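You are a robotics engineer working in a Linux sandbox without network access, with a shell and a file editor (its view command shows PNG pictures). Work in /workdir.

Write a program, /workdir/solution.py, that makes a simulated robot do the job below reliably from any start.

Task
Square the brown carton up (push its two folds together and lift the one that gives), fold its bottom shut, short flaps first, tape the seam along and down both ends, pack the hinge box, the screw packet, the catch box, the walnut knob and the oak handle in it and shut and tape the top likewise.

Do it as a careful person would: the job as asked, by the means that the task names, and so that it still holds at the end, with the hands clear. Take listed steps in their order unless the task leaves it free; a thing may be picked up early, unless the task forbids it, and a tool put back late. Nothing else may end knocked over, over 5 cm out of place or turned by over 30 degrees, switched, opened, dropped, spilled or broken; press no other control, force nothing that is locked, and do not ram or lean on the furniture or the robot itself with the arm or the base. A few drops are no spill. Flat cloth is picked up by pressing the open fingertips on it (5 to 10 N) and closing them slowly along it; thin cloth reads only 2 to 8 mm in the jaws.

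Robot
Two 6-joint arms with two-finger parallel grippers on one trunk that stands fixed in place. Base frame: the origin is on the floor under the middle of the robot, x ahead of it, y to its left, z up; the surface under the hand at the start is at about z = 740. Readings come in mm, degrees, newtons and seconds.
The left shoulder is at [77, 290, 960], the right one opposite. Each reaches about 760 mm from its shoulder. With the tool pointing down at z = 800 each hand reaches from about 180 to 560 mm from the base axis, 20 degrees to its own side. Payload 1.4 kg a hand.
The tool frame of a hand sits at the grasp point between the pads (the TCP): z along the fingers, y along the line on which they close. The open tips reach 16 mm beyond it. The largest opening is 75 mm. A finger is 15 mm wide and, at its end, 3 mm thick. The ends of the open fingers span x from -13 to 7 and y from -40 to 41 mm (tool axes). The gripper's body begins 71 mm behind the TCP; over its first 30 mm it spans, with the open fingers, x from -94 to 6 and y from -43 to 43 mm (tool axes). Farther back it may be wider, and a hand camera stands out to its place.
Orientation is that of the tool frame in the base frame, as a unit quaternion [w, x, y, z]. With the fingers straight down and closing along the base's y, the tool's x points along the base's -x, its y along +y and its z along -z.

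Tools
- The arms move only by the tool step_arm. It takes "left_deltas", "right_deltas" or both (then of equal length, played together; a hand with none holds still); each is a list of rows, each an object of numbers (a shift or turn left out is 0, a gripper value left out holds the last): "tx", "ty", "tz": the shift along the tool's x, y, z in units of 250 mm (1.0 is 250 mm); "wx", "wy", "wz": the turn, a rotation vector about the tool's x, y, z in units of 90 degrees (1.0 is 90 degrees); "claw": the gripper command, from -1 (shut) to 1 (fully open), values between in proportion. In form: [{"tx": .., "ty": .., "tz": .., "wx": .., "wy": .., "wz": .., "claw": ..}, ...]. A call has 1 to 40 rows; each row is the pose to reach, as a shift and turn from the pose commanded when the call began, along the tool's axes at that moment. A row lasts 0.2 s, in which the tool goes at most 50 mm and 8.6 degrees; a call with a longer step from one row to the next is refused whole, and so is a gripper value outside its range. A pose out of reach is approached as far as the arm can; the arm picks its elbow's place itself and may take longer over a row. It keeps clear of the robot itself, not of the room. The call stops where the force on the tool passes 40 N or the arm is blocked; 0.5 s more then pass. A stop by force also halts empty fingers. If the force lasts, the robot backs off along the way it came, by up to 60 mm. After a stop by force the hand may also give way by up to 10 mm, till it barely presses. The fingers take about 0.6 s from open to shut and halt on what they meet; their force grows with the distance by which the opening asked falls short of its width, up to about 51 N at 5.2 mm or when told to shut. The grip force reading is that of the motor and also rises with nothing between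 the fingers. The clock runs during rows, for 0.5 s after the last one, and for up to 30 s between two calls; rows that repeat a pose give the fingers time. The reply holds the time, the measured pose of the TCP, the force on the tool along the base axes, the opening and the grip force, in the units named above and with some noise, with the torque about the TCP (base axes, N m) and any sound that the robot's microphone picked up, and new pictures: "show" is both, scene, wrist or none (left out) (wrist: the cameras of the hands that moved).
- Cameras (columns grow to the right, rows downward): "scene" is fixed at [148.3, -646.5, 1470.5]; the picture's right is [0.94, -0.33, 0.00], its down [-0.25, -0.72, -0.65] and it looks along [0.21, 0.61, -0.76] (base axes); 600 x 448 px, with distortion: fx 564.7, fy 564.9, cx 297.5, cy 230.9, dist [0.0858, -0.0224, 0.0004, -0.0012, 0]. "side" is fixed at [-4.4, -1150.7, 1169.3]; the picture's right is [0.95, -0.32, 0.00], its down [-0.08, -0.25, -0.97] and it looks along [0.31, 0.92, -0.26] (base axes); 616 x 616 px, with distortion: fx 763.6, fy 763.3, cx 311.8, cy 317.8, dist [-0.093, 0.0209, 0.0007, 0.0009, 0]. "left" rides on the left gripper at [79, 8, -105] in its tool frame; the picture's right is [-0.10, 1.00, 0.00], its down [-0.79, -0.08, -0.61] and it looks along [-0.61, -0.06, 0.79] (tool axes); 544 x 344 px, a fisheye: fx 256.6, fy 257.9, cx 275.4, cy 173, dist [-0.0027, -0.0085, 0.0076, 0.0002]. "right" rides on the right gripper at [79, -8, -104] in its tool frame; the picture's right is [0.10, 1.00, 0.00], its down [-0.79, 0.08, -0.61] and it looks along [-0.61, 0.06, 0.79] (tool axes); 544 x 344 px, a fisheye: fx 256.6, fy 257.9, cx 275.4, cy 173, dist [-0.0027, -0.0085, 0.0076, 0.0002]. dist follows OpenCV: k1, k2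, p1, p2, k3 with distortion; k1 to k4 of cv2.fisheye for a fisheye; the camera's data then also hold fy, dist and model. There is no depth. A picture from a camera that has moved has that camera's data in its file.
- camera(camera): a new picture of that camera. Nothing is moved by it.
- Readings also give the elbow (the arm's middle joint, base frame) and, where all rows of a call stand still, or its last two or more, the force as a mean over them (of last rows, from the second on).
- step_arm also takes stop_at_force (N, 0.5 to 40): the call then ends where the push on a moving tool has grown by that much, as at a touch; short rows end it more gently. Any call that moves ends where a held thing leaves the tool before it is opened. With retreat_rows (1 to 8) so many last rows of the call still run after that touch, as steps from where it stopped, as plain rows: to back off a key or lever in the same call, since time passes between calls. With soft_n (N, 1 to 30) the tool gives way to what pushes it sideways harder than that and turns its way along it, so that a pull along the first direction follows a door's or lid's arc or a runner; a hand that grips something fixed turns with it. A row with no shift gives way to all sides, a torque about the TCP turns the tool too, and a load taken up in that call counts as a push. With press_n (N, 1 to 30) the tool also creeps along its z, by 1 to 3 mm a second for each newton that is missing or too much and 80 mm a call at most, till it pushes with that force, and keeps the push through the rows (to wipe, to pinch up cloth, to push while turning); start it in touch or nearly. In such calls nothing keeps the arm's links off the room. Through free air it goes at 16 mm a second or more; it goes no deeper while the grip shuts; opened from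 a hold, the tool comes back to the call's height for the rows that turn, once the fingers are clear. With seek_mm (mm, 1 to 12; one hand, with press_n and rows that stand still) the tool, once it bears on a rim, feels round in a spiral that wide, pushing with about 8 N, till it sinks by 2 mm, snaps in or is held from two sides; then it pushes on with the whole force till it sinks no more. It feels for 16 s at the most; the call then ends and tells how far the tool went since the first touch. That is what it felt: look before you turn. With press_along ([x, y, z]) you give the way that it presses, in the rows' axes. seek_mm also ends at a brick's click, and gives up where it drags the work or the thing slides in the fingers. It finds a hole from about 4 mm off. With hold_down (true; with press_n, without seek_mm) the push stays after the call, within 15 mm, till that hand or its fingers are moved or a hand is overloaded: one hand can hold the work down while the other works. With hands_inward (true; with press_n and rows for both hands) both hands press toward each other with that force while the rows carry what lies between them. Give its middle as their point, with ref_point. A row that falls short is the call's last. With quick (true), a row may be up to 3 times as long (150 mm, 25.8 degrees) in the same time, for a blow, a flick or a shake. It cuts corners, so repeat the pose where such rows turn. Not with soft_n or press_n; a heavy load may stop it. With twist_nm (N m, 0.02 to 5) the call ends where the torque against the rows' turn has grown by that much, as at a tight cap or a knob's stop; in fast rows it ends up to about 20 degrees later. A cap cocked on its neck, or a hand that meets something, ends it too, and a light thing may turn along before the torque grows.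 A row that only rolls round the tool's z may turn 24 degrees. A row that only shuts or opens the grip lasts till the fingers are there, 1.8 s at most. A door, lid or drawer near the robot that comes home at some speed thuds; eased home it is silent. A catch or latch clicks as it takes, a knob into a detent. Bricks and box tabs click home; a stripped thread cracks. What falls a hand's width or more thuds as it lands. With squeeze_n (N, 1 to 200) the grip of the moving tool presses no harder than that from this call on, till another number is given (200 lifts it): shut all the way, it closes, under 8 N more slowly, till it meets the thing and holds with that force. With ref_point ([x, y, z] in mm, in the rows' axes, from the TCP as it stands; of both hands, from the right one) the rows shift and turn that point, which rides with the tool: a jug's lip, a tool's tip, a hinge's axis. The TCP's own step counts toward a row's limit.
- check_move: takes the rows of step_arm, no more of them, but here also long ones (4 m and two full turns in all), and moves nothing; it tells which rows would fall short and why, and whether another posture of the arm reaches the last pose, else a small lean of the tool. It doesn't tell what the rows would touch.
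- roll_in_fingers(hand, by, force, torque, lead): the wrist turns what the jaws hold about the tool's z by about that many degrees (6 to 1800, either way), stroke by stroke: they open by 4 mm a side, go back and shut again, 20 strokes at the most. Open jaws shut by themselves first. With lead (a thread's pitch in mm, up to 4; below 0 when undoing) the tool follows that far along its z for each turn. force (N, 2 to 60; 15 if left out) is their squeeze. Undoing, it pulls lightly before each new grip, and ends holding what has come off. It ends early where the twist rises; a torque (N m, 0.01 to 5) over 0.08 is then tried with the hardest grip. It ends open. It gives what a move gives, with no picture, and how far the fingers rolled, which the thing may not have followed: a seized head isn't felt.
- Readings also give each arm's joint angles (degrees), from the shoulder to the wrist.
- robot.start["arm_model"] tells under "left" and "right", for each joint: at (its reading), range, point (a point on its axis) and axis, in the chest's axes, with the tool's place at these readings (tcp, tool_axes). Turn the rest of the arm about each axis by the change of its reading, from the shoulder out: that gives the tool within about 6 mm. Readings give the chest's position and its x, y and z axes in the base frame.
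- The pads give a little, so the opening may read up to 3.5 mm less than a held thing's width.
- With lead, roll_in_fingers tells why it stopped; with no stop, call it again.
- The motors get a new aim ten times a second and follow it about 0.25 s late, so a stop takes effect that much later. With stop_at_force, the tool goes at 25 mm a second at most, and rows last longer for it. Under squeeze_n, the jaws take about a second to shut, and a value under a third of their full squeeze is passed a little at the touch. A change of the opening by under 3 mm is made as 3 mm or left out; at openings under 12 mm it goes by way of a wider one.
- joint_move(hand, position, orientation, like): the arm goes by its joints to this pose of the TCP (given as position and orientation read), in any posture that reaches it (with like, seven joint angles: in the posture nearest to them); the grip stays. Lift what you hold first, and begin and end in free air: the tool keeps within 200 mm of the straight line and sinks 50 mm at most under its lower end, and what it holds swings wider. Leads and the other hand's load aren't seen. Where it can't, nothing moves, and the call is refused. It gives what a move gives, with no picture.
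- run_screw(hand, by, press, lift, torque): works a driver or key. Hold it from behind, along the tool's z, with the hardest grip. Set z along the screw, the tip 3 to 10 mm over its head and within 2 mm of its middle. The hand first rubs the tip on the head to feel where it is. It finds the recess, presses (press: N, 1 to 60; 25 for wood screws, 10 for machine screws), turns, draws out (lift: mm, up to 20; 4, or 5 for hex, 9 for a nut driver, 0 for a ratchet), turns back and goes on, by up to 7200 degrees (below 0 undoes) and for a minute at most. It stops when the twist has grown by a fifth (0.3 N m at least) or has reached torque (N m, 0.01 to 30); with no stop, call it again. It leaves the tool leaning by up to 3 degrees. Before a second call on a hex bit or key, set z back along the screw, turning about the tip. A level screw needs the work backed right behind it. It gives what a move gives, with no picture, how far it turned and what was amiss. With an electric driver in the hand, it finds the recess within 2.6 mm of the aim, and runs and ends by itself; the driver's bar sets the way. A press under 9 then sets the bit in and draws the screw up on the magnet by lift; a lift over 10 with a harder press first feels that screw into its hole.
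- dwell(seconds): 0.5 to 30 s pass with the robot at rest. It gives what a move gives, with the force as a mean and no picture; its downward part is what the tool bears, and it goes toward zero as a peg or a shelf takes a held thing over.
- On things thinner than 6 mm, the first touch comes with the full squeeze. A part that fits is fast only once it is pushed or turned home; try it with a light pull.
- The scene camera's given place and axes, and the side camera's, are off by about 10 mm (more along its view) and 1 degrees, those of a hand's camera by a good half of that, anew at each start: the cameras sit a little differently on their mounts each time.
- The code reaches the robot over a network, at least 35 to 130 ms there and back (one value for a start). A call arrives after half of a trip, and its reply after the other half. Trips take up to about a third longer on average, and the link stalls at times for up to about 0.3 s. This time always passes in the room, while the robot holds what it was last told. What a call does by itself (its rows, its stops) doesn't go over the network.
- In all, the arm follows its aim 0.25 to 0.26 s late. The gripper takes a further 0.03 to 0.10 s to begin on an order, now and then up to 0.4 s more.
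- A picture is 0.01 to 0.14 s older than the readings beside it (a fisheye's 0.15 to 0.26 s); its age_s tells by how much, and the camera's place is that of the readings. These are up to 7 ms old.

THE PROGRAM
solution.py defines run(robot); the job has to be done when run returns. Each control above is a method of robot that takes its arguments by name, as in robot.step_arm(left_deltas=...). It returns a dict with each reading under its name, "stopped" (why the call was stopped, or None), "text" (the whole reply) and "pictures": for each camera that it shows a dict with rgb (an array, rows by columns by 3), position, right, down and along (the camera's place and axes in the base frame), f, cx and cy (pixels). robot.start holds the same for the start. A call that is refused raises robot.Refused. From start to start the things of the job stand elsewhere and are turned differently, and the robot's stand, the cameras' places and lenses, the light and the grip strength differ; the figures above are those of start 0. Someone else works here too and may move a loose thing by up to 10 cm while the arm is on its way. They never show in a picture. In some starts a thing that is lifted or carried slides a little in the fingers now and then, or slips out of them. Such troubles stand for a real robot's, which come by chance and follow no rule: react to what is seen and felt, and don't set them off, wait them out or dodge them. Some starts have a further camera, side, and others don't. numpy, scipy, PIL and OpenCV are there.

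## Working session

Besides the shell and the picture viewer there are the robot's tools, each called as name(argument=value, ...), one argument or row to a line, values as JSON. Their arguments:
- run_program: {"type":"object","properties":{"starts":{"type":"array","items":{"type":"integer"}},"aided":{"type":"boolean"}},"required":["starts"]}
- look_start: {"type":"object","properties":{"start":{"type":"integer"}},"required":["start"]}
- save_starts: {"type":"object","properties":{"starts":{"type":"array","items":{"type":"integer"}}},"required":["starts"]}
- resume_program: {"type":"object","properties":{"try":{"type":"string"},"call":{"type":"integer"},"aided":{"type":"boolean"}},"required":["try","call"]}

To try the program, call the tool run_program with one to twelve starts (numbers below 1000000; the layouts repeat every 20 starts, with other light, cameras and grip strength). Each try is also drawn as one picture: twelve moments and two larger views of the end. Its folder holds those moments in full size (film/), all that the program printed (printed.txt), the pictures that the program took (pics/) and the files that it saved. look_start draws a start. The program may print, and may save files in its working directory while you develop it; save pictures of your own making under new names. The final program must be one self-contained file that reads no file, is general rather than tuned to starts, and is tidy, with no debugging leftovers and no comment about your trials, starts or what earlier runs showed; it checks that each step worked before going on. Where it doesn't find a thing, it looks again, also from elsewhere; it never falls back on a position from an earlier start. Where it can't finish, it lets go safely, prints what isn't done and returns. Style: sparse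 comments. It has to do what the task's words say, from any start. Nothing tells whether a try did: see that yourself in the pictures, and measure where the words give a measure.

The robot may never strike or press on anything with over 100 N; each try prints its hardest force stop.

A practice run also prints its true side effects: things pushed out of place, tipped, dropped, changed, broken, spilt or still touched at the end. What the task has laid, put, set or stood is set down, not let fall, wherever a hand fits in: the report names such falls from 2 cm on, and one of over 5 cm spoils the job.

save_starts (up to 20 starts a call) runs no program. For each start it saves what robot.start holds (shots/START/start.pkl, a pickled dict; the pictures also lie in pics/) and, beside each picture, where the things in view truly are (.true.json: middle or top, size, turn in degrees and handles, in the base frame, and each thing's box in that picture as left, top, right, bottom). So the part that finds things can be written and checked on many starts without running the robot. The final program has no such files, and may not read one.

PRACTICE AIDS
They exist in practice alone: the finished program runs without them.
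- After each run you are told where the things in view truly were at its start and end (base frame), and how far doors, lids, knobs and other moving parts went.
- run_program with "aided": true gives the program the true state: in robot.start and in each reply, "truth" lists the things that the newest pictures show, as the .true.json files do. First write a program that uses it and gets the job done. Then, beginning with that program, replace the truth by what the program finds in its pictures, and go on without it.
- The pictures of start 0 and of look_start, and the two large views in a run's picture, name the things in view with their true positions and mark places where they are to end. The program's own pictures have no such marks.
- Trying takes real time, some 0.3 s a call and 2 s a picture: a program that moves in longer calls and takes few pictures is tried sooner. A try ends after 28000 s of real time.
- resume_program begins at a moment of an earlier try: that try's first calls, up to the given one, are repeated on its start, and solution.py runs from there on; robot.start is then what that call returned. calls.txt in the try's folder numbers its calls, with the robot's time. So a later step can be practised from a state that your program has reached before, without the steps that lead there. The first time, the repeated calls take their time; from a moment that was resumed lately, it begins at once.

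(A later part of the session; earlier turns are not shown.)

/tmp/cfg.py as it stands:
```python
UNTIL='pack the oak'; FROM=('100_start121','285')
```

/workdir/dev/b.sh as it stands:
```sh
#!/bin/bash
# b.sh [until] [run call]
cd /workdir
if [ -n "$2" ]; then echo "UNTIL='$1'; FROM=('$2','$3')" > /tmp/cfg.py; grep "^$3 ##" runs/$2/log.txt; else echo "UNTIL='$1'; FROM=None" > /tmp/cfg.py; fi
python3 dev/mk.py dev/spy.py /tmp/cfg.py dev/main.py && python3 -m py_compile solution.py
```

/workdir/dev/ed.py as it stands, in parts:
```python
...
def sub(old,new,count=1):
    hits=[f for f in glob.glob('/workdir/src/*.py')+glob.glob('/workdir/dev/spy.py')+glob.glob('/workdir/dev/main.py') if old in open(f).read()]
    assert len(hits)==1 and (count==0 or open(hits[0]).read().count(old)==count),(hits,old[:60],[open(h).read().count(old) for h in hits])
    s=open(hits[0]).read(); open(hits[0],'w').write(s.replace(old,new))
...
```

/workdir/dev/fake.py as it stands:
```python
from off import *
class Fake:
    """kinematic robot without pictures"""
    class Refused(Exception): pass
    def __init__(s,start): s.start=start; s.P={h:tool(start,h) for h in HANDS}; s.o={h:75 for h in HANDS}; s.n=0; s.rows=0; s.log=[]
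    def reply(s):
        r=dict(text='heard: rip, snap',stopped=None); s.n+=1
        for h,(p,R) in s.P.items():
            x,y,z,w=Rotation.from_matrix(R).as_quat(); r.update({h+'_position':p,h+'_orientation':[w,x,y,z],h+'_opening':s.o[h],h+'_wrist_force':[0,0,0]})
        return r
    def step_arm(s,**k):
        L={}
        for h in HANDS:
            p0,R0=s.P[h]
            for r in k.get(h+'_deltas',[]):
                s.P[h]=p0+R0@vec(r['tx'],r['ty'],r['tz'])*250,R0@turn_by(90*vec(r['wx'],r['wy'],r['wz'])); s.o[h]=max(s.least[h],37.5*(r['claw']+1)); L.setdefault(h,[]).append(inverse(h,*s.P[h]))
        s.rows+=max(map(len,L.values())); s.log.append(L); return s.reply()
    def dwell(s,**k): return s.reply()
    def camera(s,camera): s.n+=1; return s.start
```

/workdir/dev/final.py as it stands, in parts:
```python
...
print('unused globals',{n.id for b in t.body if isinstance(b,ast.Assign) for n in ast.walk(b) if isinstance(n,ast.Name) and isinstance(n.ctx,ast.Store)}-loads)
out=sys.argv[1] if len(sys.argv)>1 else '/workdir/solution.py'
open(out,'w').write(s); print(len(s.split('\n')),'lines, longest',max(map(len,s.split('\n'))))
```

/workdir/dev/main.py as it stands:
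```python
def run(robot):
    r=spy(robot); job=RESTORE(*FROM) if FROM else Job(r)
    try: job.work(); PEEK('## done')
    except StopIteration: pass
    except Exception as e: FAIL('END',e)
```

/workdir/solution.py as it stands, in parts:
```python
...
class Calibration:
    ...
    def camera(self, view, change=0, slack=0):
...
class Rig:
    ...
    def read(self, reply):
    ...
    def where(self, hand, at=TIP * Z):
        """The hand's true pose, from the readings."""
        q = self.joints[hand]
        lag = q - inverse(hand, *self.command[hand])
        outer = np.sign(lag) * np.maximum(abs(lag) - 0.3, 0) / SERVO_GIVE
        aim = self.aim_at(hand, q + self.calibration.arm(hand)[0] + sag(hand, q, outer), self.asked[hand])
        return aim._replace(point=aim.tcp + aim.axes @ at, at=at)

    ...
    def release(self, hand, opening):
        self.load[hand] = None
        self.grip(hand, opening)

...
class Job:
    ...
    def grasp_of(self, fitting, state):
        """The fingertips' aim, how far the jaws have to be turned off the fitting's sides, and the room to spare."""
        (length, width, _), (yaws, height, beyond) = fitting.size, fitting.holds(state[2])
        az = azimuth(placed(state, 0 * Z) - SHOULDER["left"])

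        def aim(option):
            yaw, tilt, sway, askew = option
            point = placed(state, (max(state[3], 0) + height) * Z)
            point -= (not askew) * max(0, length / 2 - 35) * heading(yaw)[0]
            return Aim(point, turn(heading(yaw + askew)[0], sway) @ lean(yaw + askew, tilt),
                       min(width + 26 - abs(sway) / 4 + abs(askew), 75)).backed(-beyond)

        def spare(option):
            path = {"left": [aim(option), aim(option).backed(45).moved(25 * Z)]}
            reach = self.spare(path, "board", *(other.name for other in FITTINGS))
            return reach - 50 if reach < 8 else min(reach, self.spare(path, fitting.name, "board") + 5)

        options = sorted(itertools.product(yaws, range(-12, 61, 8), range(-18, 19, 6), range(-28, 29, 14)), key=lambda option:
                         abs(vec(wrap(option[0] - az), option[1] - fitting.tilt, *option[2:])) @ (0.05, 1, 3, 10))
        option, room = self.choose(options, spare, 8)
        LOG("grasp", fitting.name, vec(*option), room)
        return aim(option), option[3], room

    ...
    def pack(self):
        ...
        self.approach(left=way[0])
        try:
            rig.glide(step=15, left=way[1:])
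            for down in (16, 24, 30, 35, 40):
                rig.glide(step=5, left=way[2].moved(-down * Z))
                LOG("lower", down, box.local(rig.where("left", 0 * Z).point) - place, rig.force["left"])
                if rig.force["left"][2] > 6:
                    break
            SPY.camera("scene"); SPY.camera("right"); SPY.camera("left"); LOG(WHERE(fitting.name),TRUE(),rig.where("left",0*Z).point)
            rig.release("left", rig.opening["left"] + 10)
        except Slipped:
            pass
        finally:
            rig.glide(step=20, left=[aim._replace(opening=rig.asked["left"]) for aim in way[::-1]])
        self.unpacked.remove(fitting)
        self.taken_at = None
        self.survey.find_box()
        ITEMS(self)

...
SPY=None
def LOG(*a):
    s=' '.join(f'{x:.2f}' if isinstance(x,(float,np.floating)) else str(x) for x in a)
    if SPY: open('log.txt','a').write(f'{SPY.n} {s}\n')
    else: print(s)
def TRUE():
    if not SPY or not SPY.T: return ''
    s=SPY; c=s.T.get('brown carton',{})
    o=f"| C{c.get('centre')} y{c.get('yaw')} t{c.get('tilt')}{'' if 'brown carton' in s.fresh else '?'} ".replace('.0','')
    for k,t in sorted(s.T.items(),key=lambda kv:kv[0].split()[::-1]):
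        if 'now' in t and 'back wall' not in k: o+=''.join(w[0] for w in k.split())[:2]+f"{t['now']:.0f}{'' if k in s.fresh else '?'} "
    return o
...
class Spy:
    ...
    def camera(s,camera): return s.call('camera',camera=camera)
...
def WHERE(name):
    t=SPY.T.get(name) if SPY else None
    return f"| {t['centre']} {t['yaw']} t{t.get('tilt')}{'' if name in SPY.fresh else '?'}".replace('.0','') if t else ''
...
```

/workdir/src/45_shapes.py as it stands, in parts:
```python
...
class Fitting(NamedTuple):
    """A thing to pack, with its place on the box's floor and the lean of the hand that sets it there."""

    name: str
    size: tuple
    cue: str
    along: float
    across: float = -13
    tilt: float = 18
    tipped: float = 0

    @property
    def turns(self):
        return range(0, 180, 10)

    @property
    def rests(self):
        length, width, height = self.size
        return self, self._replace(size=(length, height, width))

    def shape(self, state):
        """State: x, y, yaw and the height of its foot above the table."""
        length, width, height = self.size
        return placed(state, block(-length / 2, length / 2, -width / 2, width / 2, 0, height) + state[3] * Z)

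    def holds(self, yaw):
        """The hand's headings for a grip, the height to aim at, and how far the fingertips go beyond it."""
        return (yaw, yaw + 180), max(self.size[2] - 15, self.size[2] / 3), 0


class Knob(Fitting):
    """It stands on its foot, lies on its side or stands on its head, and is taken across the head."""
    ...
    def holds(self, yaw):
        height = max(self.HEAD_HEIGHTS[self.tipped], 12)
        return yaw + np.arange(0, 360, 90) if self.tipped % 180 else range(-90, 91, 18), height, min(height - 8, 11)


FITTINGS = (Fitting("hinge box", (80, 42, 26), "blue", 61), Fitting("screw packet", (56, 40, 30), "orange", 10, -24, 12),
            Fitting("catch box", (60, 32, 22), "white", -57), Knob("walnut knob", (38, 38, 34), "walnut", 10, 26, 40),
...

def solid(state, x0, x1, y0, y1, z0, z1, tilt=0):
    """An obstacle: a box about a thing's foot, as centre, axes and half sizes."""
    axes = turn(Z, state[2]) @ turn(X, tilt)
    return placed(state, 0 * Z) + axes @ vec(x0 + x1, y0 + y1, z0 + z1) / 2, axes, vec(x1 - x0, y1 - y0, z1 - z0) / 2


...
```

```bash
cd /workdir && cut -c1-220 runs/103_start121/log.txt
```

```text
285 room to work 19.83
285 ## pack the walnut knob 0
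285 grasp walnut knob [ 0. 36.  0.  0.] 37.06
286 grasp walnut knob [ 0. 36.  0.  0.] 37.06
288 close [535.2 259.   -4.5   6.4] 0.86 1.00 | [535, 262, 765] -135 t0
288 grasp walnut knob [ 0. 36.  0.  0.] 35.77
290 held 36.60 [-1.  -0.5 -0.7]
295 still there 0.84 0.63
297 lower 16 [ 5.  -2.2 36.3] [-3.   1.6  9. ]
300 | [452, -81, 805] -89 t9 | C[470, -38, 790] y-44 t90 bb90 fb91? bt9 ft-3 lt-2 rt-0 lw88 rw88  [449.  -81.6 814.9]
307 box [427.4 -85.9 -46.3   1.9  -0.1  -2.9 -10.1  -1.3] 0.99 | [430.5 -82. ] -45.6 | C[477, -33, 790] y-46 t90 bb90 fb91? lb93 bt1 ft-3 lt-2 rt-0 lw88 rw88 
307 items hing[66. -5. 15.] t1 scre[ 10. -21.  13.] t1 catc[-58. -10.  15.] t3 waln[14. 32. 15.] t1
307 room to work 14.20
307 ## pack the oak handle 54
```

```bash
cd /workdir && cat > /tmp/e.py <<'EOF'
from ed import *
sub('''    """A thing to pack, with its place on the box's floor and the lean of the hand that sets it there."""''','''    """A thing to pack: the place in the box and lean of the hand that sets it down, and how far it leads the fingers."""''')
sub('''    tilt: float = 18
    tipped''','''    tilt: float = 18
    lead: float = 0
    tipped''')
s=open('/workdir/src/45_shapes.py').read()
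a=s.index('FITTINGS = ('); b=s.index('def solid(')
s=s[:a]+'''FITTINGS = (Fitting("hinge box", (80, 42, 26), "blue", 61, lead=5),
            Fitting("screw packet", (56, 40, 30), "orange", 10, -8, 20, lead=15),
            Fitting("catch box", (60, 32, 22), "white", -57, -20, 14),
            Knob("walnut knob", (38, 38, 34), "walnut", 10, -36, 10),
            Fitting("oak handle", (90, 18, 25), "oak", -25, lead=10))


'''+s[b:]
open('/workdir/src/45_shapes.py','w').write(s)
sub('''(length, width, _), (yaws, height, beyond) = fitting.size, fitting.holds(state[2])''','''width, (yaws, height, beyond) = fitting.size[1], fitting.holds(state[2])''')
sub('''(not askew) * max(0, length / 2 - 35) * heading''','''(not askew) * fitting.lead * heading''')
EOF
dev/py /tmp/e.py; dev/b.sh "fold the short top" 100_start121 242; python3 - <<'EOF'
s=open('/workdir/solution.py').read()
s=s.replace('''            rig.release("left", rig.opening["left"] + 10)
''','''            SPY.camera("scene"); SPY.camera("right"); SPY.camera("left"); LOG(WHERE(fitting.name),TRUE(),rig.where("left",0*Z).point)
            rig.release("left", rig.opening["left"] + 10)
''')
open('/workdir/solution.py','w').write(s)
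EOF
```

```text
242 ## pack the screw packet 1176
2298 lines
```

resume_program(
  try="100_start121",
  call=242,
  aided=true,
)

```text
start 121: the program ran to its end; ended at 774 s after 98 calls; force stops 0; side effects: none; picture: runs/104_start121/film.png
truly, at the start (base frame, mm): brown carton middle [423.0, -116.0, 742.0], turned -93.0 degrees; hinge box middle [612.0, 183.0, 761.0], turned -51.0 degrees; brown carton inside top [381.0, -114.0, 808.0], turned -93.0 degrees; screw packet middle [549.0, 113.0, 763.0], turned -40.0 degrees; catch box middle [477.0, 187.0, 759.0], turned -47.0 degrees; walnut knob middle [535.0, 262.0, 765.0], turned -135.0 degrees; oak handle middle [441.0, 288.0, 760.0], turned -129.0 degrees; brown carton front bottom flap middle [342.0, -112.0, 742.0], turned to 0.0 degrees (shut 90.0, open 0.0); brown carton back bottom flap middle [335.0, -241.0, 750.0], turned to 0.0 degrees (shut 90.0, open 0.0); brown carton left bottom flap middle [347.0, -82.0, 748.0], turned to 0.0 degrees (shut 90.0, open 0.0); brown carton back wall middle [417.0, -245.0, 750.0], turned to 178.0 degrees (shut 90.0, open 0.0); brown carton left wall middle [424.0, -86.0, 748.0], turned to 2.0 degrees (shut 90.0, open 0.0); brown carton right bottom flap middle [338.0, -272.0, 744.0], turned to -0.0 degrees (shut 90.0, open 0.0); brown carton right wall middle [415.0, -276.0, 744.0], turned to 2.0 degrees (shut 90.0, open 0.0); brown carton front top flap middle [504.0, -120.0, 742.0], turned to 0.0 degrees (shut 90.0, open 0.0); brown carton back top flap middle [498.0, -249.0, 750.0], turned to 0.0 degrees (shut 90.0, open 0.0)
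truly, at the end (base frame, mm): brown carton middle [470.0, -37.0, 790.0], turned -44.0 degrees; hinge box middle [465.0, -141.0, 761.0], turned 46.0 degrees; brown carton inside top [423.0, -85.0, 748.0], turned -44.0 degrees; screw packet middle [434.0, -86.0, 759.0], turned 61.0 degrees; catch box middle [369.0, -64.0, 759.0], turned 45.0 degrees; walnut knob middle [411.0, -128.0, 761.0], turned -54.0 degrees; oak handle middle [406.0, -69.0, 756.0], turned -136.0 degrees; brown carton back top flap middle [380.0, -138.0, 871.0], turned to -0.5 degrees (shut 90.0, open 0.0); brown carton left top flap middle [355.0, -20.0, 867.0], turned to -1.5 degrees (shut 90.0, open 0.0); brown carton right top flap middle [495.0, -154.0, 867.0], turned to -0.0 degrees (shut 90.0, open 0.0); brown carton front top flap middle [471.0, -36.0, 871.0], turned to -3.2 degrees (shut 90.0, open 0.0); brown carton back wall middle [381.0, -137.0, 790.0], turned to 92.5 degrees (shut 90.0, open 0.0); brown carton left wall middle [355.0, -20.0, 790.0], turned to 87.5 degrees (shut 90.0, open 0.0); brown carton right wall middle [495.0, -155.0, 790.0], turned to 87.5 degrees (shut 90.0, open 0.0); brown carton back bottom flap middle [404.0, -113.0, 742.0], turned to 90.4 degrees (shut 90.0, open 0.0); brown carton right bottom flap middle [470.0, -133.0, 746.0], turned to 90.3 degrees (shut 90.0, open 0.0)
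truly, parts that move: brown carton front bottom flap turns from 90 (shut) to 0 (open) degrees: 0 at the start, -1.2 to 90.8 on the way, 90.4 at the end; brown carton back bottom flap turns from 90 (shut) to 0 (open) degrees: 0 at the start, -14.2 to 90.8 on the way, 90.4 at the end; brown carton left bottom flap turns from 90 (shut) to 0 (open) degrees: 0 at the start, 0 to 166.4 on the way, 90.4 at the end; brown carton back wall turns from 90 (shut) to 0 (open) degrees: 178 at the start, 45 to 178 on the way, 92.5 at the end; brown carton left wall turns from 90 (shut) to 0 (open) degrees: 2 at the start, 2 to 135 on the way, 87.5 at the end; brown carton right bottom flap turns from 90 (shut) to 0 (open) degrees: -0 at the start, -0 to 167.9 on the way, 90.3 at the end; brown carton right wall turns from 90 (shut) to 0 (open) degrees: 2 at the start, 2 to 135 on the way, 87.5 at the end; brown carton front top flap turns from 90 (shut) to 0 (open) degrees: 0 at the start, -13 to 1.6 on the way, -3.2 at the end
```

```bash
cd /workdir && grep -v "room to\|still\| box \[" runs/104_start121/log.txt | cut -c1-200 
```

```text
242 ## pack the screw packet 699
242 grasp screw packet [320.1  20.    0.    0. ] 39.21
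243 grasp screw packet [320.1  20.    0.    0. ] 39.21
245 close [545.5 112.4 140.4   8.9] 0.97 1.00 | [549, 113, 763] -40 t0
245 grasp screw packet [320.4  20.    0.    0. ] 37.65
247 held 39.60 [ 1.5 -0.9 -0.2]
254 lower 16 [ 0.8 -0.6 26.1] [-1.7  2.2 -0.7]
255 lower 24 [ 0.2 -1.2 19.6] [ 1.6 -3.   2.9]
256 lower 30 [-0.1 -4.1 17.3] [ 0.5 -1.4  7.4]
259 | [439, -90, 778] 45 t6 | C[470, -38, 790] y-44 t90 bb91 fb91 lb98 rb92 bt-1 ft-3 lt1? rt-0? lw88 rw88  [ 420.3 -104.2  797. ]
266 items hing[67. -9. 15.] t2 scre[ 7.  7. 13.] t1
266 ## pack the catch box 757
269 close [476.  183.6 132.4   5. ] 1.00 1.00 | [477, 187, 759] -47 t0
271 held 31.40 [-1.   0.6  0.9]
278 lower 16 [ 0.8 -0.9 27.6] [-0.5 -0.1  0.3]
279 lower 24 [ 0.3 -1.4 20.6] [-2.2  2.3  3.1]
280 lower 30 [ 0.  -5.5 17.7] [ 2.6 -1.4  9.2]
283 | [370, -65, 781] 47 t6 | C[470, -38, 790] y-44 t90 bb90 fb91 lb98 rb92 bt-3 ft-3 lt1 rt-0? lw88 rw88?  [365.8 -69.1 791.4]
290 items hing[68. -9. 15.] t1 scre[ 8.  7. 13.] t1 catc[-56. -20.  15.] t4
290 ## pack the walnut knob 814
290 grasp walnut knob [ 0. 12.  0.  0.] 35.87
291 grasp walnut knob [ 0. 12.  0.  0.] 35.87
293 close [532.1 262.1  18.6   7.6] 0.81 1.00 | [535, 262, 765] -135 t0
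293 grasp walnut knob [ 0. 12.  0.  0.] 35.72
295 held 36.60 [-1.4 -0.8 -0.4]
302 lower 16 [ 0.3 -1.4 26.7] [ 2.6 -2.5  2.8]
303 lower 24 [ 2.6 -3.4 21.9] [ 0.6 -2.4  4. ]
304 lower 30 [ 4.5 -5.7 18.3] [-1.5  0.7  3.9]
305 lower 35 [ 4.7 -8.4 11.9] [-1.3  0.   3.2]
306 lower 40 [ 5.6 -8.   8.9] [ 0.1 -1.3  4.7]
309 | [408, -123, 779] -75 t44 | C[470, -37, 790] y-44 t90 bb90 fb90 lb93 rb91 bt-2 ft-3? lt-2? rt-0 lw88 rw88  [ 402.5 -130.4  787.8]
316 items hing[67. -8. 15.] t1 scre[ 6. 11. 13.] t0 catc[-56. -20.  14.] t2 waln[ 18. -35.  15.] t82
316 ## pack the oak handle 875
316 grasp oak handle [48.9 20.   0.   0. ] 30.56
317 grasp oak handle [48.9 20.   0.   0. ] 30.56
319 close [439.2 289.4  51.5   7.4] 0.93 0.90 | [441, 288, 760] -129 t0
319 grasp oak handle [51.5 20.   0.   0. ] 31.18
321 held 17.50 [-1.  -0.4 -0.5]
328 lower 16 [ 0.5 -1.  28. ] [0.6 0.3 0. ]
329 lower 24 [ 1.2 -1.4 21.4] [0.5 0.3 3.3]
330 lower 30 [ 1.  -3.5 18.7] [ 0.7 -1.7  8.8]
333 | [406, -72, 782] -133 t3? | C[470, -37, 790] y-44 t90 bb90 fb90 lb92 rb90 bt-1 ft-3 lt-2 rt-0? lw88 rw88  [394.2 -84.  794.1]
340 items hing[67. -8. 15.] t0 scre[ 6. 10. 13.] t0 catc[-56. -19.  13.] t0 waln[ 19. -36.  15.] t82 oak [-26.   3.  10.] t76
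340 ## fold the short top flaps 932
```

```bash
cd /workdir && sed -i 's/"orange", 10, -8, 20, lead=15)/"orange", 10, -4, 21, lead=17)/; s/"walnut", 10, -36, 10)/"walnut", 10, -39, 7)/' src/45_shapes.py && sed -n 1,300p src/80_job.py
```

```text
# ---------------------------------------------------------------- the job

NEAR_RISE = 32


class Job:
    def __init__(self, robot):
        self.rig = Rig(robot)
        self.survey = Survey(self.rig)
        self.gun_home = self.gun_grip = self.taken_at = None
        self.taped, self.freshly_taped, self.wariness = set(), False, 0
        self.unpacked = list(FITTINGS)

    @property
    def box(self):
        return Box(*self.survey.box[:3], 0 if self.survey.form.lying else self.survey.form.rim)

    def spare(self, paths, *touched, load=None, other=None, also=()):
        solids = [*self.rig.obstacles("table", *touched), solid(0 * Z, -2e3, 2e3, -2e3, 2e3, -500, -14), *also]
        return min(self.rig.ease(hand, aim, solids, load, other) for hand, path in paths.items() for aim in path)

    def choose(self, options, spare, enough=12):
        """The first option with enough room to spare, else the roomiest. A step that has failed asks for more."""
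        best = None
        for option in options:
            room = spare(option)
            if room >= enough + self.wariness:
                return option, room
            if best is None or room > best[1]:
                best = option, room
        return best

    def approach(self, **aims):
        self.rig.travel(**aims)
        self.survey.confirm_carton()

    def first_look(self):
        self.survey.calibrate()
        self.survey.find_gun()
        self.survey.find_fittings()

    # ------------------------------------------------------------ where to work

    def room_to_work(self, box):
        """Room to spare in all that is still to be done to the box where it stands."""
        rig, load = self.rig, WORK_GRIP.load
        room = min(self.spare(both(box.short, (-35, 52, 20), (38, -36), (11, -36, 17)), "carton"),
                   self.spare(both(box.long, (90, 52), (23, 6)), "carton"))
        if room < -10:
            return room
        gun = [box.roll(WORK_GRIP, *step) for step in ((130, -45, 90), (-116, 5, 35), (-108, -46, NEAR_RISE), (-108, -46, 62))]
        sides = rim_of(placed(box, block(-95, 95, -65, 65, 20, 20)), 5)
        room = min(room, self.spare({"right": gun}, "carton", "gun", load=load),
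                   distances(sides, rig.obstacles("table", "carton", "board")).min() - 30,
                   distances(sides - 16 * Z, rig.obstacles("table", "carton")).min())
        for hold, step in ((box.straddle(5), (45, 17, 74)), (box.hold(0, 48, 4), (-30, 15, 52)),
                           (box.hold(45, 8, 4), (-90, 12, 39))):
            beside = rig.spheres("right", rig.posture("right", box.roll(WORK_GRIP, *step)), 22, load)
            room = min(room, self.spare({"left": [hold]}, "carton", other=beside))
        if box.rim == UPRIGHT.rim and self.unpacked:
            packing = [box.inside(*step) for step in ((58, -13, -58, 19), (-57, -13, -65, -5), (-15, -13, 105, 20))]
            room = min(room, self.spare({"left": packing}, "carton"))
        return room

    def workplace(self, form):
        spots = [Box(x, y, yaw, form.rim) for x in range(370, 460, 20) for y in range(-180, -10, 20) for yaw in (-44, -48)]
        box, room = self.choose(spots, self.room_to_work, np.inf)
        LOG("workplace", box, room)
        return box

    def cramped(self):
        room = self.room_to_work(self.box)
        LOG("room to work", room)
        return room < 4 and room < self.room_to_work(self.workplace(self.survey.form)) - 8

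    def move_box(self):
        goal, raised = self.workplace(self.survey.form), np.flatnonzero(abs(self.survey.box[4:]) < 15)
        if len(raised) and len(self.unpacked) == len(FITTINGS):
            self.drag(goal, raised)
        else:
            self.carry(goal, goal.rim - 22)

    def drag(self, goal, flaps):
        """Pull the empty box along the table by one of its flaps."""
        rig, stations = self.rig, [Box(*between) for between in np.linspace(self.box, goal, 5)]

        def spare(option):
            hand, *hold = option
            return self.spare({hand: [box.by_flap(*hold, up, 50) for box in stations for up in (35, 95)]}, "carton")

        (hand, *hold), room = self.choose(itertools.product(HANDS, flaps, (0, 180), (15, 35)), spare, 25)
        LOG("drag", hand, *hold, room)
        self.survey.park(HANDS[hand == "left"])
        self.approach(**{hand: stations[0].by_flap(*hold, 95, 50)})
        rig.glide(**{hand: stations[0].by_flap(*hold, opening=50)})
        if rig.grip(hand, 0, 25) < 1:
            raise Failed("the flap is not between the fingers")
        rig.glide(step=8, **{hand: [box.by_flap(*hold) for box in stations]})
        rig.grip(hand, 50)
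        rig.glide(**{hand: goal.by_flap(*hold, 95, 50)})
        self.survey.find_box(self.survey.form, np.r_[goal[:3], self.survey.box[3:]])

    def carry(self, goal, height):
        self.bear(self.box._replace(rim=height), goal._replace(rim=height),
                  [(0, 25, 40), (0, 0, 15), (0, 0), (0, 0, 0, 6), (0, 12, 0, 6)],
                  [(0, 12, 0, 6), (0, -1, 0, 6), (0, 0), (0, 15, 40)])
        self.survey.find_box(self.survey.form, np.r_[goal[:3], self.survey.box[3:]])

    def bear(self, box, goal, taking, leaving):
        """Take the box by its end walls between both hands, bring it to a goal and leave it there."""
        stations = [Box(*between) for between in np.linspace(box, goal, 4)[1:-1]]
        steps = [*itertools.product([box], taking), *itertools.product(stations, leaving[:1]),
                 *itertools.product([goal], leaving)]
        stances = sorted(itertools.product((60, 75, 45, 30), range(-60, 61, 15)),
                         key=lambda stance: abs(stance[0] - 60) + abs(stance[1]))

        def core(place):
            return bounds(place, self.survey.form.shape(np.r_[place[:3], 0, np.maximum(self.survey.box[4:], 0)]), -12)

        def spare(hand, stance):
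            return min(self.spare({hand: [place.end(hand, stance, *step)]}, "carton", also=[core(place)])
                       for place, step in steps)

        chosen = {hand: self.choose(stances, functools.partial(spare, hand), 6)[0] for hand in HANDS}
        LOG("bear", *[(stance, round(spare(hand, stance))) for hand, stance in chosen.items()])
        first, *rest = ({hand: place.end(hand, chosen[hand], *step) for hand in HANDS} for place, step in steps)
        self.approach(**first)
        for aims in rest:
            self.rig.glide(step=7, **aims)

    # ------------------------------------------------------------ squaring up

    def room_to_square(self, flat, *without):
        left, right = Fold("left", flat), Fold("right", flat)
        poses = {"left": [left.outside(18, 0), left.outside(18, 50), left.squeeze(0, 28)],
                 "right": [right.outside(18, 0), right.outside(18, 50), right.squeeze(0, 28), right.squeeze(90, 5),
                           right.squeeze(138, 0, 6, 36, 108, 10)]}
        swept = rim_of(placed(flat, block(-125, 224, -114, 114, 4, 4)[4:5]), 8)
        room = distances(swept, self.rig.obstacles("table", "carton", *without)).min() - 5
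        pinch = Box(*flat, 0).pinch(-20, -102, 132, 45, 35, 60)
        return room if room < 0 else min(room, self.spare(poses, "carton", *without),
                                         self.spare({"left": [pinch, pinch.backed(50)]}, "carton") - 8)

    def squaring_place(self, *without):
        """The nearest place with room to square the carton even if it is slid a little amiss."""
        spots = [vec(x, y, yaw) for x in range(360, 450, 20) for y in range(-190, -50, 20) for yaw in range(-104, -70, 8)]

        def spare(spot):
            room = self.room_to_square(spot, *without)
            return room - 50 if room < 0 else min(room, self.room_to_square(spot + (14, 0, -4), *without) + 10)

        return self.choose(sorted(spots, key=lambda spot: norm((spot - self.survey.flat) * (1, 1, 2))), spare, 13)

    def place_flat(self):
        self.survey.find_flat()
        for least in (6, -2, -2):
            LOG("room to square", self.room_to_square(self.survey.flat))
            if self.room_to_square(self.survey.flat) >= least:
                break
            self.slide_flat()

    def slide_flat(self):
        """Slide the flat carton between both hands to where they have room to square it."""
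        rig, flat = self.rig, self.survey.flat
        goal, room = self.squaring_place()
        if room < 6 and room < self.squaring_place("gun")[1] - 3:
            self.shift_gun(self.survey.gun + np.r_[110 * heading(self.survey.wall[2])[0], 0])
            goal, room = self.squaring_place()
        LOG("flat goal", goal, room)
        stances = sorted(itertools.product((30, 15, 42, 0, -15), range(-45, 46, 15), (0, -40, 40, -80, 80)),
                         key=lambda stance: abs(stance[0] - 30) + abs(stance[1]) + abs(stance[2]))

        def spare(fold):
            return self.spare({fold.hand: [fold.outside(14, 0), fold.outside(14, 50),
                                           fold._replace(flat=goal).outside(14, 0)]}, "carton")

        folds = [self.choose([Fold(hand, flat, 2, *stance) for stance in stances], spare, 10) for hand in HANDS]
        LOG("stances", [(*fold[3:], round(room)) for fold, room in folds])
        folds = self.reach_folds([fold for fold, _ in folds], 14)
        self.squeeze(folds, (0, 0), (0, 6))
        rig.glide(step=8, **{fold.hand: [fold._replace(flat=spot).squeeze(0, 6) for spot in np.linspace(flat, goal, 5)]
                             + [fold._replace(flat=goal).outside(*step) for step in ((8, 3), (14, 50))] for fold in folds})
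        rig.room["carton"], self.survey.flat = [bounds(goal, flat_shape(goal))], goal
        self.survey.find_flat()

    def reach_folds(self, folds, gap):
        self.approach(**{fold.hand: fold.outside(gap, 50) for fold in folds})
        felt = self.rig.settle(**{fold.hand: fold.outside(gap, 4) for fold in folds})
        folds = [fold._replace(floor=felt[fold.hand].point[2] - TABLE) for fold in folds]
        LOG("floor", *[fold.floor for fold in folds], *self.rig.force.values(), *self.rig.opening.values())
        if max(fold.floor for fold in folds) > 10:
            raise Failed("the fingertips did not reach the table beside the carton")
        self.rig.glide(step=5, **{fold.hand: fold.outside(gap - 4, 2 - SIDE[fold.hand]) for fold in folds})
        return folds

    def squeeze(self, folds, *steps):
        """Gives the way from the left fingertips to the right ones, in the carton's axes."""
        self.rig.glide(step=6, spin=2, **{fold.hand: [fold.squeeze(*step) for step in steps] for fold in folds})
        return (self.rig.where("right").point - self.rig.where("left").point) @ turn(Z, folds[0].flat[2])

    def lift_fold(self, folds, up):
        """Push the folds together, `up` mm over the table, and lift. Pushed off its crease, a fold stays locked."""
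        before = self.squeeze(folds, (0, 0, up), (0, 10, up))
        PEEK("push", up, before, self.rig.where("right").point[2] - TABLE - folds[1].floor, *self.rig.force.values())
        for force, rise in ((18, 1), (25, 4), (30, 8)):
            if before[0] < 308:
                return False
            before = self.squeeze(folds, (0, force, up + rise))
            PEEK("push", force, before, *self.rig.force.values())
        rising = (0, 29, up + 13), (8, 22), (12, 19), (17, 16), (23, 14), (30, 12)
        after = self.squeeze(folds, *rising)
        PEEK("thirty", norm(before) - norm(after), after, *self.rig.force.values())
        if 4 < norm(before) - norm(after) < 20:
            return True
        self.squeeze(folds, (15, 10), (0, 6))
        return False

    def unlock(self):
        for up in (4.5, 6.5, 2.5, 8, 5):
            self.place_flat()
            folds = self.reach_folds([Fold(hand, self.survey.flat) for hand in HANDS], 18)
            if self.lift_fold(folds, up):
                return folds
            self.back_off()
        raise Failed("the carton's fold did not give")

    def reach_under_fold(self):
        """Take up a carton that has sprung part of the way back."""
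        flat = np.r_[self.box.at(HALF_WIDTH * heading(self.survey.box[3])[0][1], 0, 0)[:2], self.box.yaw]
        folds = self.reach_folds([Fold(hand, flat) for hand in HANDS], 18)
        self.squeeze(folds, *[(angle, angle / 5, 3, 0, 120) for angle in range(0, 40, 10)])
        return folds

    def square(self):
        """Raise the end wall, then bend it well past upright so that it springs back square."""
        rig = self.rig
        folds, radius = (self.reach_under_fold(), 120) if self.survey.form else (self.unlock(), 130)
        left, right = folds
        self.survey.expect(SLEEVE, np.r_[left.flat, -5, np.zeros(4)])
        try:
            self.squeeze(folds, *[(angle, 410 / angle, 3, 0, radius) for angle in (40, 50, 60, 70, 80, 86)])
        except Failed:
            self.squeeze(folds, (40, 4), (20, 4), (0, 0), (0, 0, 3, 0, 150))
            raise
        self.squeeze(folds, *[(86, 4, 3, opening, radius, 1) for opening in (12, 24, 36)],
                     (88, 4, 3, 36, 120, 2), (92, 4, 3, 36, 108, 5), (100, 3, 4, 36, 106, 9))
        PEEK("cradle", rig.force["right"])
        rig.glide(step=25, left=[left.outside(25, 20), left.outside(60, 80), left._replace(across=-40).outside(125, 120)])
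        rig.glide(step=6, right=[right.squeeze(angle, 0, 6, 36, 108, 10) for angle in (110, 120, 130, 138)])
        rig.wait(6)
        PEEK("over", rig.force["right"])
        rig.glide(step=8, right=[*(right.squeeze(angle, 0, 6, 36, 108, 3) for angle in range(130, 80, -10)),
                                 right.squeeze(76, 0, 18, 36, 112), right.aim(150, 190, opening=36)])
        self.survey.find_box()

    def back_off(self):
        """Draw both hands back and up, or else away from the robot and from each other."""
        rig = self.rig
        for hand in HANDS:
            here, other = rig.where(hand), rig.other_arm(hand)
            back = -here.axes[:, 2]
            shifts = 40 * back + 45 * Z, 70 * back, 50 * Z, 25 * back, vec(40, 0, 40), vec(0, 40 * SIDE[hand], 40), 0 * Z

            def spare(shift):
                return min(rig.ease(hand, here.moved(share * shift), rig.room["body"], rig.load[hand], other)
                           for share in (0.5, 1))

            rig.glide(**{hand: [here, here.moved(self.choose(shifts, spare, 0)[0])]})

    # ------------------------------------------------------------ standing the box up and turning it over

    def upend(self):
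        """Pinch the lying box's upper flap, tip it into line with the jaws, lift, and set it down at the workplace."""
        form = INVERTED if self.survey.form == SLEEVE else UPRIGHT
        rig, goal = self.rig, self.workplace(form)
        height = form.rim + FLAP - 12

        def path(option):
            pitch, swing, along = option
            box, (skew, _, _, flap, _) = self.box, self.survey.box[3:]
            top, edge = 2 * HALF_WIDTH * heading(skew)[1], (FLAP - 12) * heading(flap)[0]
            grasp = box.pinch(along + top[0] / 2, -WALL / 2 - edge[0], top[1] + 2 - edge[1], pitch, swing, 60)
            along += top[0] / 2
            between, diagonal = Box(*np.mean([box, goal], axis=0)[:3], 0), vec(top[1], height - 2, 0)
            landing = [turn(Z, tilt) @ diagonal + vec(-top[1] / 2 - tilt / 2, -form.rim, 0) for tilt in (20, 13, 6, 0)]
            return [grasp.backed(50), grasp, box.pinch(along, -77, diagonal @ heading(25)[0], 65, swing),
                    box.pinch(along, -60, norm(diagonal) + 10, 55, swing),
                    between.pinch(along, 10, norm(diagonal) + 14, 8, swing),
                    goal.pinch(along, landing[0][0], landing[0][1] + 18, 3, swing),
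                    *(goal.pinch(along, across, up, 3, swing) for across, up, _ in landing)]

        options = list(itertools.product((55, 45), (35, 50), (-20, 0)))
        option, room = self.choose(options, lambda option: self.spare({"left": path(option)}, "carton"), 16)
        LOG("pinch", option, room)
        if room < 12:
            self.carry(self.lying_place(), 95)
            option, room = self.choose(options, lambda option: self.spare({"left": path(option)}, "carton"), 16)
        before, grasp, in_line, *way = path(option)
```

```bash
cd /workdir && sed -n 300,560p src/80_job.py
```

```text
        before, grasp, in_line, *way = path(option)
        self.survey.park("right")
        self.approach(left=before)
        rig.glide(left=grasp)
        rig.grip("left", 0, 25)
        PEEK("pinched", rig.opening["left"], rig.force["left"])
        if rig.opening["left"] < 1:
            raise Failed("the flap is not between the fingers")
        rig.load["left"] = Load(2.5)
        self.survey.expect(form, np.r_[goal[:3], self.survey.box[3:]])
        rig.glide(step=7, rest=5, left=in_line)
        PEEK("in line", rig.opening["left"], rig.force["left"])
        rig.glide(step=15, spin=4, left=way[:3])
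        PEEK("hang", rig.opening["left"], rig.force["left"])
        rig.glide(step=8, left=way[3:])
        PEEK("down", rig.opening["left"], rig.force["left"])
        rig.release("left", 50)
        rig.glide(step=20, left=way[-1]._replace(opening=50).backed(70))
        self.survey.find_box()

    def lying_place(self):
        """Where the lying box clears the placard and its flap is easy to pinch."""
        reach = self.survey.form.rim - WALL / 2

        def spare(box):
            corners = np.array([box.at(along, reach, 0) for along in (-95, 0, 95)])
            return min(self.spare({"left": [box.pinch(0, -102, 132, 45, 35, 60).backed(50)]}, "carton"),
                       distances(corners, self.rig.room["placard"]).min())

        return self.choose([Box(x, -110, -88, 0) for x in range(420, 350, -10)], spare, 30)[0]

    def tip_over(self):
        """Lift the taped box by two off-centre points, so that it swings onto its side."""
        goal = self.lying_place()
        self.bear(self.box._replace(rim=0), goal,
                  [(-38, 123, 40), (-38, 100, 18), (-38, 100), (-38, 100, 0, 6), (0, 154, 0, 6)],
                  [(-16, 154, 0, 6), (-16, 103, 0, 6), (-16, 103), (-16, 120, 40)])
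        self.survey.find_box(ON_ITS_SIDE, np.r_[goal[:3], np.zeros(5)])

    # ------------------------------------------------------------ flaps

    def fold_short_flaps(self):
        """Fold both in at once, and crease them by closing the jaws on wall and flap."""
        rig, box = self.rig, self.box
        self.approach(left=box.short("left", -50, 100, 20), right=box.short("right", -45, 52, 20, across=-110))
        rig.glide(step=20, **both(box.short, (-38, 52, 20)))
        PEEK("ready", *rig.force.values())
        rig.glide(step=10, **both(box.short, (0, 48, 30, 2), (20, 42, 50, 5, 2), (35, 30, 65, 3, 5), (42, 8, 75, 0, 6),
                                  (40, -15, 75, -2, 5), (38, -36, 75, -4, 4)))
        PEEK("in", *rig.force.values())
        closest, squeeze = ((11, -36, 17), 200) if self.survey.form == INVERTED else ((19, -36, 22), 24)
        rig.glide(rest=3, squeeze=squeeze, **both(box.short, (39, -36, 45), (26, -36, 32), closest))
        rig.wait(6)
        PEEK("pliers", *rig.force.values(), *rig.opening.values())
        rig.glide(rest=3, **both(box.short, (42, -34)))
        rig.glide(**both(box.short, (38, 26, 70), (-30, 40, 20)))
        rig.glide(step=25, left=box.short("left", -50, 100, 20), right=box.short("right", -45, 45, 20, across=-130))
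        self.survey.box[[5, 7]] = 90
        self.survey.find_box()

    def fold_long_flaps(self):
        """Both at once, so that the box stays put; one that is folded already is held flat for the other."""
        rig, box = self.rig, self.box
        folded = {"left": self.survey.box[6] > 33, "right": self.survey.box[4] > 33}
        paths = both(box.long, (95, 50), (68, 52, 1), (58, 51, 5, 1), (50, 48, 6, 2), (40, 44, 6, 4), (33, 39, 5, 6),
                     (27, 28, 4, 8), (24, 18, 2, 10), (23, 6, 0, 12))
        self.approach(left=box.long("left", 115, 60), right=box.long("right", 130, 60))
        for first in sorted(set(folded.values()), reverse=True):
            rig.glide(step=8, **{hand: paths[hand] for hand in HANDS if folded[hand] == first})
        rig.wait(6)
        PEEK("pressed", *[box.local(rig.where(hand).point) for hand in HANDS], *rig.force.values())
        rig.glide(step=15, **both(box.long, (45, 55), (100, 75)))
        self.survey.box[[4, 6]] = 50
        self.survey.find_box()
        if max(self.survey.box[4::2]) < 33:
            self.fold_short_flaps()

    # ------------------------------------------------------------ the tape gun

    def take_gun(self, grip):
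        rig, survey = self.rig, self.survey
        for _ in range(4):
            before = survey.gun
            rig.travel(right=grip.aim(before, 90, 60))
            state, agreement, _ = match_gun([rig.look("right")], before, 24, before[3:])
            if agreement < 0.5:
                survey.find_gun()
            else:
                survey.note_gun(state)
                if norm(state[:2] - before[:2]) < 12:
                    break
        rig.glide(step=15, right=[grip.aim(survey.gun, up, 60) for up in (50, 0)])
        held = rig.grip("right", 0, 200)
        LOG("gun held", rig.opening["right"], rig.force["right"])
        if not 17 < held < abs(grip.axes[:, 1]) @ (0, 22, 32) + 5:
            raise Failed("the gun's handle is not between the fingers")
        if self.gun_home is None:
            self.gun_home = survey.gun
        rig.load["right"], self.gun_grip = grip.load, grip
        del rig.room["gun"]

    def lay_gun(self, state):
        rig, grip = self.rig, self.gun_grip
        for up in (17, 12, 8, 4, 1):
            rig.glide(step=8, right=grip.aim(state, up))
            if rig.force["right"][2] > 6:
                break
        LOG("gun laid", up, rig.force["right"])
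        rig.load["right"] = None
        rig.glide(right=grip.aim(state, up))
        rig.grip("right", 60)
        rig.glide(step=20, right=grip.aim(state, 90, 60))
        self.survey.note_gun(state)

    def shift_gun(self, goal):
        """Lay the gun at a goal, or as far toward it as one grip allows."""
        rig, survey = self.rig, self.survey

        def way(shares):
            change = np.r_[shares[0] * (goal[:2] - survey.gun[:2]), shares[1] * wrap(goal[2] - survey.gun[2]), 0]
            return np.linspace(survey.gun, survey.gun + change, 5)

        def spare(option):
            states, grip = way(option[0]), option[1]
            return min(self.spare({"right": [grip.aim(state, up, 60) for state in states[::4] for up in (0, 90)]}, "gun"),
                       self.spare({"right": [grip.aim(state, 30) for state in states[2:]]}, "gun", load=grip.load),
                       rig.ease("right", grip.aim(survey.gun, 0, 30), rig.room["gun"][1:]) + 8)

        options = itertools.product(((1, 1), (1, 0.5), (0.5, 0.5)), [grip.from_above(survey.gun) for grip in SHIFTING_GRIPS])
        (shares, grip), room = self.choose(options, lambda option: min(spare(option), 99 if min(option[0]) == 1 else 1))
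        LOG("shift", goal, room, shares, grip.axes[:, 2])
        if room < 0:
            self.swing_gun()
        else:
            self.take_gun(grip)
            states = way(shares)
            rig.glide(step=8, right=[grip.aim(state, 30) for state in states])
            self.lay_gun(states[-1])

    def swing_gun(self):
        """Turn a gun that cannot be gripped as it lies, till its handle points toward the arm."""
        rig, gun = self.rig, self.survey.gun
        wanted = wrap(azimuth(placed(gun, 0 * Z) - SHOULDER["right"]) - gun[2])
        angles = np.sign(wanted) * vec(np.clip(abs(wanted) - 10, 25, 70), 30, -70, -30)

        def spare(option):
            poses = swinging_poses(gun, *option)
            return min(self.spare({"right": poses[:2]}), self.spare({"right": poses[2:]}, "gun", also=rig.room["gun"][1:2]))

        options = itertools.product(angles, (-100, -70), (20, 32, 44, 8, 56), (0, -25, 25), (0, -80, 80))
        option, room = self.choose(options, spare, 4)
        LOG("swing", vec(*option), room)
        first, *rest = swinging_poses(gun, *option)
        rig.travel(right=first)
        rig.glide(step=7, right=rest)
        self.survey.note_gun(gun + (0, 0, option[0], 0))
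        self.survey.find_gun()

    def gun_place(self, gun, poses):
        """The nearest way for the gun to rest in which the hand has room for its poses on it."""
        solids = self.rig.obstacles("table", "gun")

        def spare(state):
            return min(self.spare({"right": poses(state)}, "gun"),
                       *((distances(on_gun([*state[:3], roll], GUN_BALLS[:, :3]), solids) - GUN_BALLS[:, 3]).min() - 20
                         for roll in {0, state[3]}))

        origins = [gun] if self.gun_home is None else [gun, np.r_[self.gun_home[:2], gun[2:]]]
        states = [origin + change for origin in origins
                  for change in itertools.product(range(-90, 61, 30), (0, -25, 25), range(-180, 180, 5), [0])]
        goal, room = self.choose(sorted(states, key=lambda state: norm((state - gun) * (0.5, 0.5, 1, 1))), spare, 18)
        return gun if spare(gun) > min(4, room - 8) else goal

    def right_gun(self):
        """Roll a gun that has fallen the wrong way up by a quarter turn toward its plate."""
        rig, survey = self.rig, self.survey
        self.take_gun(ROLLING_GRIP.from_above(survey.gun))
        _, *rolling, back, up = rolling_poses(survey.gun)
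        rig.load["right"] = None
        rig.glide(step=6, right=rolling)
        rig.grip("right", back.opening)
        rig.glide(right=[back, up])
        survey.find_gun()

    def hold_flaps_down(self):
        rig, box, angle = self.rig, self.box, min(self.survey.box[4::2])
        span = np.clip(2 * FLAP * (1 - heading(angle)[0][1]) + 24, 50, 75)
        steps = [(50, 0, span), (28, 4, 50), (15, 10, 44)] if angle < 70 else [(4, 0)]
        self.approach(left=box.straddle(80, 0, span))
        rig.glide(step=8, left=[*(box.straddle(*step) for step in (*steps, (5, 17))), box.straddle(5, 20, push=2.5)])
        if abs(box.local(rig.where("left").point)[2] - 4) > 14:
            raise Failed("the flaps do not lie flat under the fingers")

    def roll(self, *steps, step=8):
        return self.rig.glide(step=step, spin=4, right=[self.box.roll(WORK_GRIP, *values) for values in steps])

    def roller(self):
        return self.box.local(self.rig.where("right", WORK_GRIP.local(ROLLER)).point)

    def start_tape(self):
        """Stick the tape's end on the far wall and roll it up over the edge."""
        self.rig.travel(right=self.box.roll(WORK_GRIP, 150, -20, 90, across=-30))
        for push in (-6, -8, -10):
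            self.roll((130, -46, 90), step=15)
            self.roll((110, -46, 90, push))
            TAPE(self, "press")
            if self.roller()[0] < 92:
                raise Failed("the carton gave way to the gun")
            if "rip" in self.roll((110, -30, 90, push), (110, -5, 88, push + 2)):
                break
        else:
            raise Failed("the tape's end did not stick")
        for up in range(10, 40, 6):
            TAPE(self, "wall")
            self.roll((107, up, 84, -2.5))
            if self.roller()[0] < 99 and self.roller()[2] > 9:
                break
        self.roll((92, max(up, 18), 80, -2, 1), (80, 17, 77, -2, 7), (55, 17, 74, -2, 12))
        TAPE(self, "top")
        if self.roller()[0] > 72 or abs(self.roller()[2] - 15) > 9:
            raise Failed("the gun's roller did not come up onto the seam")

    def run_tape(self):
        """Roll along the seam and over the near edge, the left hand changing its hold while the gun stands."""
        rig, box = self.rig, self.box
        rig.glide(step=20, left=[box.straddle(3, along=-36), box.straddle(30, along=-45, across=20),
                                 box.hold(-30, 60, 35, swing=35), box.hold(0, 48, 25)])
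        rig.glide(step=8, left=box.hold(0, 48, 4, 14))
        steer = 0
        for along in (25, -6, -37, -68):
            steer -= 0.7 * self.roller()[1]
            self.roll((along, 15, 60 + along / 4, -2, 10, steer), step=10)
            LOG("seam", self.roller(), steer)
        TAPE(self, "passed")
        rig.glide(step=10, left=[box.hold(0, 48, 25), box.hold(45, 8, 25), box.hold(45, 8, 4, 14),
                                 box.hold(45, 8, 4, 18, push=-2.5)])
        self.roll((-95, 12, 38, -2, 6, steer / 2), step=6)
        for along in range(-104, -150, -5):
            self.roll((along, 5, 35, 0, 2), step=6)
            if self.roller()[2] < 6:
                break

    def finish_tape(self):
        """Roll down the near wall, then tilt the gun till its blade cuts."""
        box = self.box
        self.roll((-108, -2, 34, 1, 2), (-108, -8, NEAR_RISE, 4, 2), (-108, -12, NEAR_RISE, 7, 2),
                  (-108, -41, NEAR_RISE, 7, 2), step=6)
        TAPE(self, "down")
        for rise in (60, 66, 72, 77):
            if "snap" in self.roll((-108, -42, rise, 6, 2)):
                break
        self.survey.box[4:], self.freshly_taped = 90, True
        self.roll((-140, -42, 55))
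        self.rig.glide(step=25, left=[box.hold(45, 25, 30), box.hold(-10, 150, 80, swing=25)])
        self.roll((-130, 50, 60), (60, 50, 70, 0, 0, -80), step=25)

    def tape(self):
        rig, survey = self.rig, self.survey
        self.take_gun(WORK_GRIP)
        rig.glide(step=15, right=WORK_GRIP.aim(survey.gun, 90))
        self.hold_flaps_down()
```

```bash
cd /workdir && (PYTHONUNBUFFERED=1 timeout 560 dev/py dev/dry.py 0 1 2 3 4 5 6 8 9 10 11 12 13 14 15 16 17 18 19 2>&1 | tail -20 | cut -c1-150); dev/b.sh; rm -rf dev/src_105; cp -r src dev/src_105; df -h /workdir | tail -1
```

```text
0 12 s 286 3322 | flat [ 420 -110 -88] 9
1 10 s 257 3285 | 
2 11 s 286 3505 | flat [ 400 -110 -88] 14
3 12 s 286 3470 | flat [ 360 -110 -104] 10
4 13 s 286 3522 | flat [ 440 -110 -88] 11
5 11 s 287 3523 | flat [400 -90 -96] 14
6 11 s 274 3238 | flat [ 360 -170 -104] 14
8 12 s 271 3394 | flat [ 400 -130 -104] 14 | askew oak handle
9 11 s 297 3419 | flat [360 -70 -96] 14
10 10 s 278 3403 | 
11 11 s 286 3332 | flat [ 400 -130 -88] 14
12 10 s 280 3417 | 
13 11 s 285 3485 | flat [ 440 -170 -96] 14
14 12 s 299 3571 | flat [ 400 -170 -96] 14
15 12 s 285 3463 | flat [ 380 -110 -104] 14
16 12 s 298 3549 | flat [ 360 -70 -104] 14
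17 13 s 296 3576 | flat [380 -70 -80] 14 | askew hinge box
18 12 s 286 3511 | flat [ 420 -130 -104] 14
19 11 s 286 3486 | flat [ 360 -170 -96] 14
2298 lines
/dev/vda        252G   14G   68G  18% /
```

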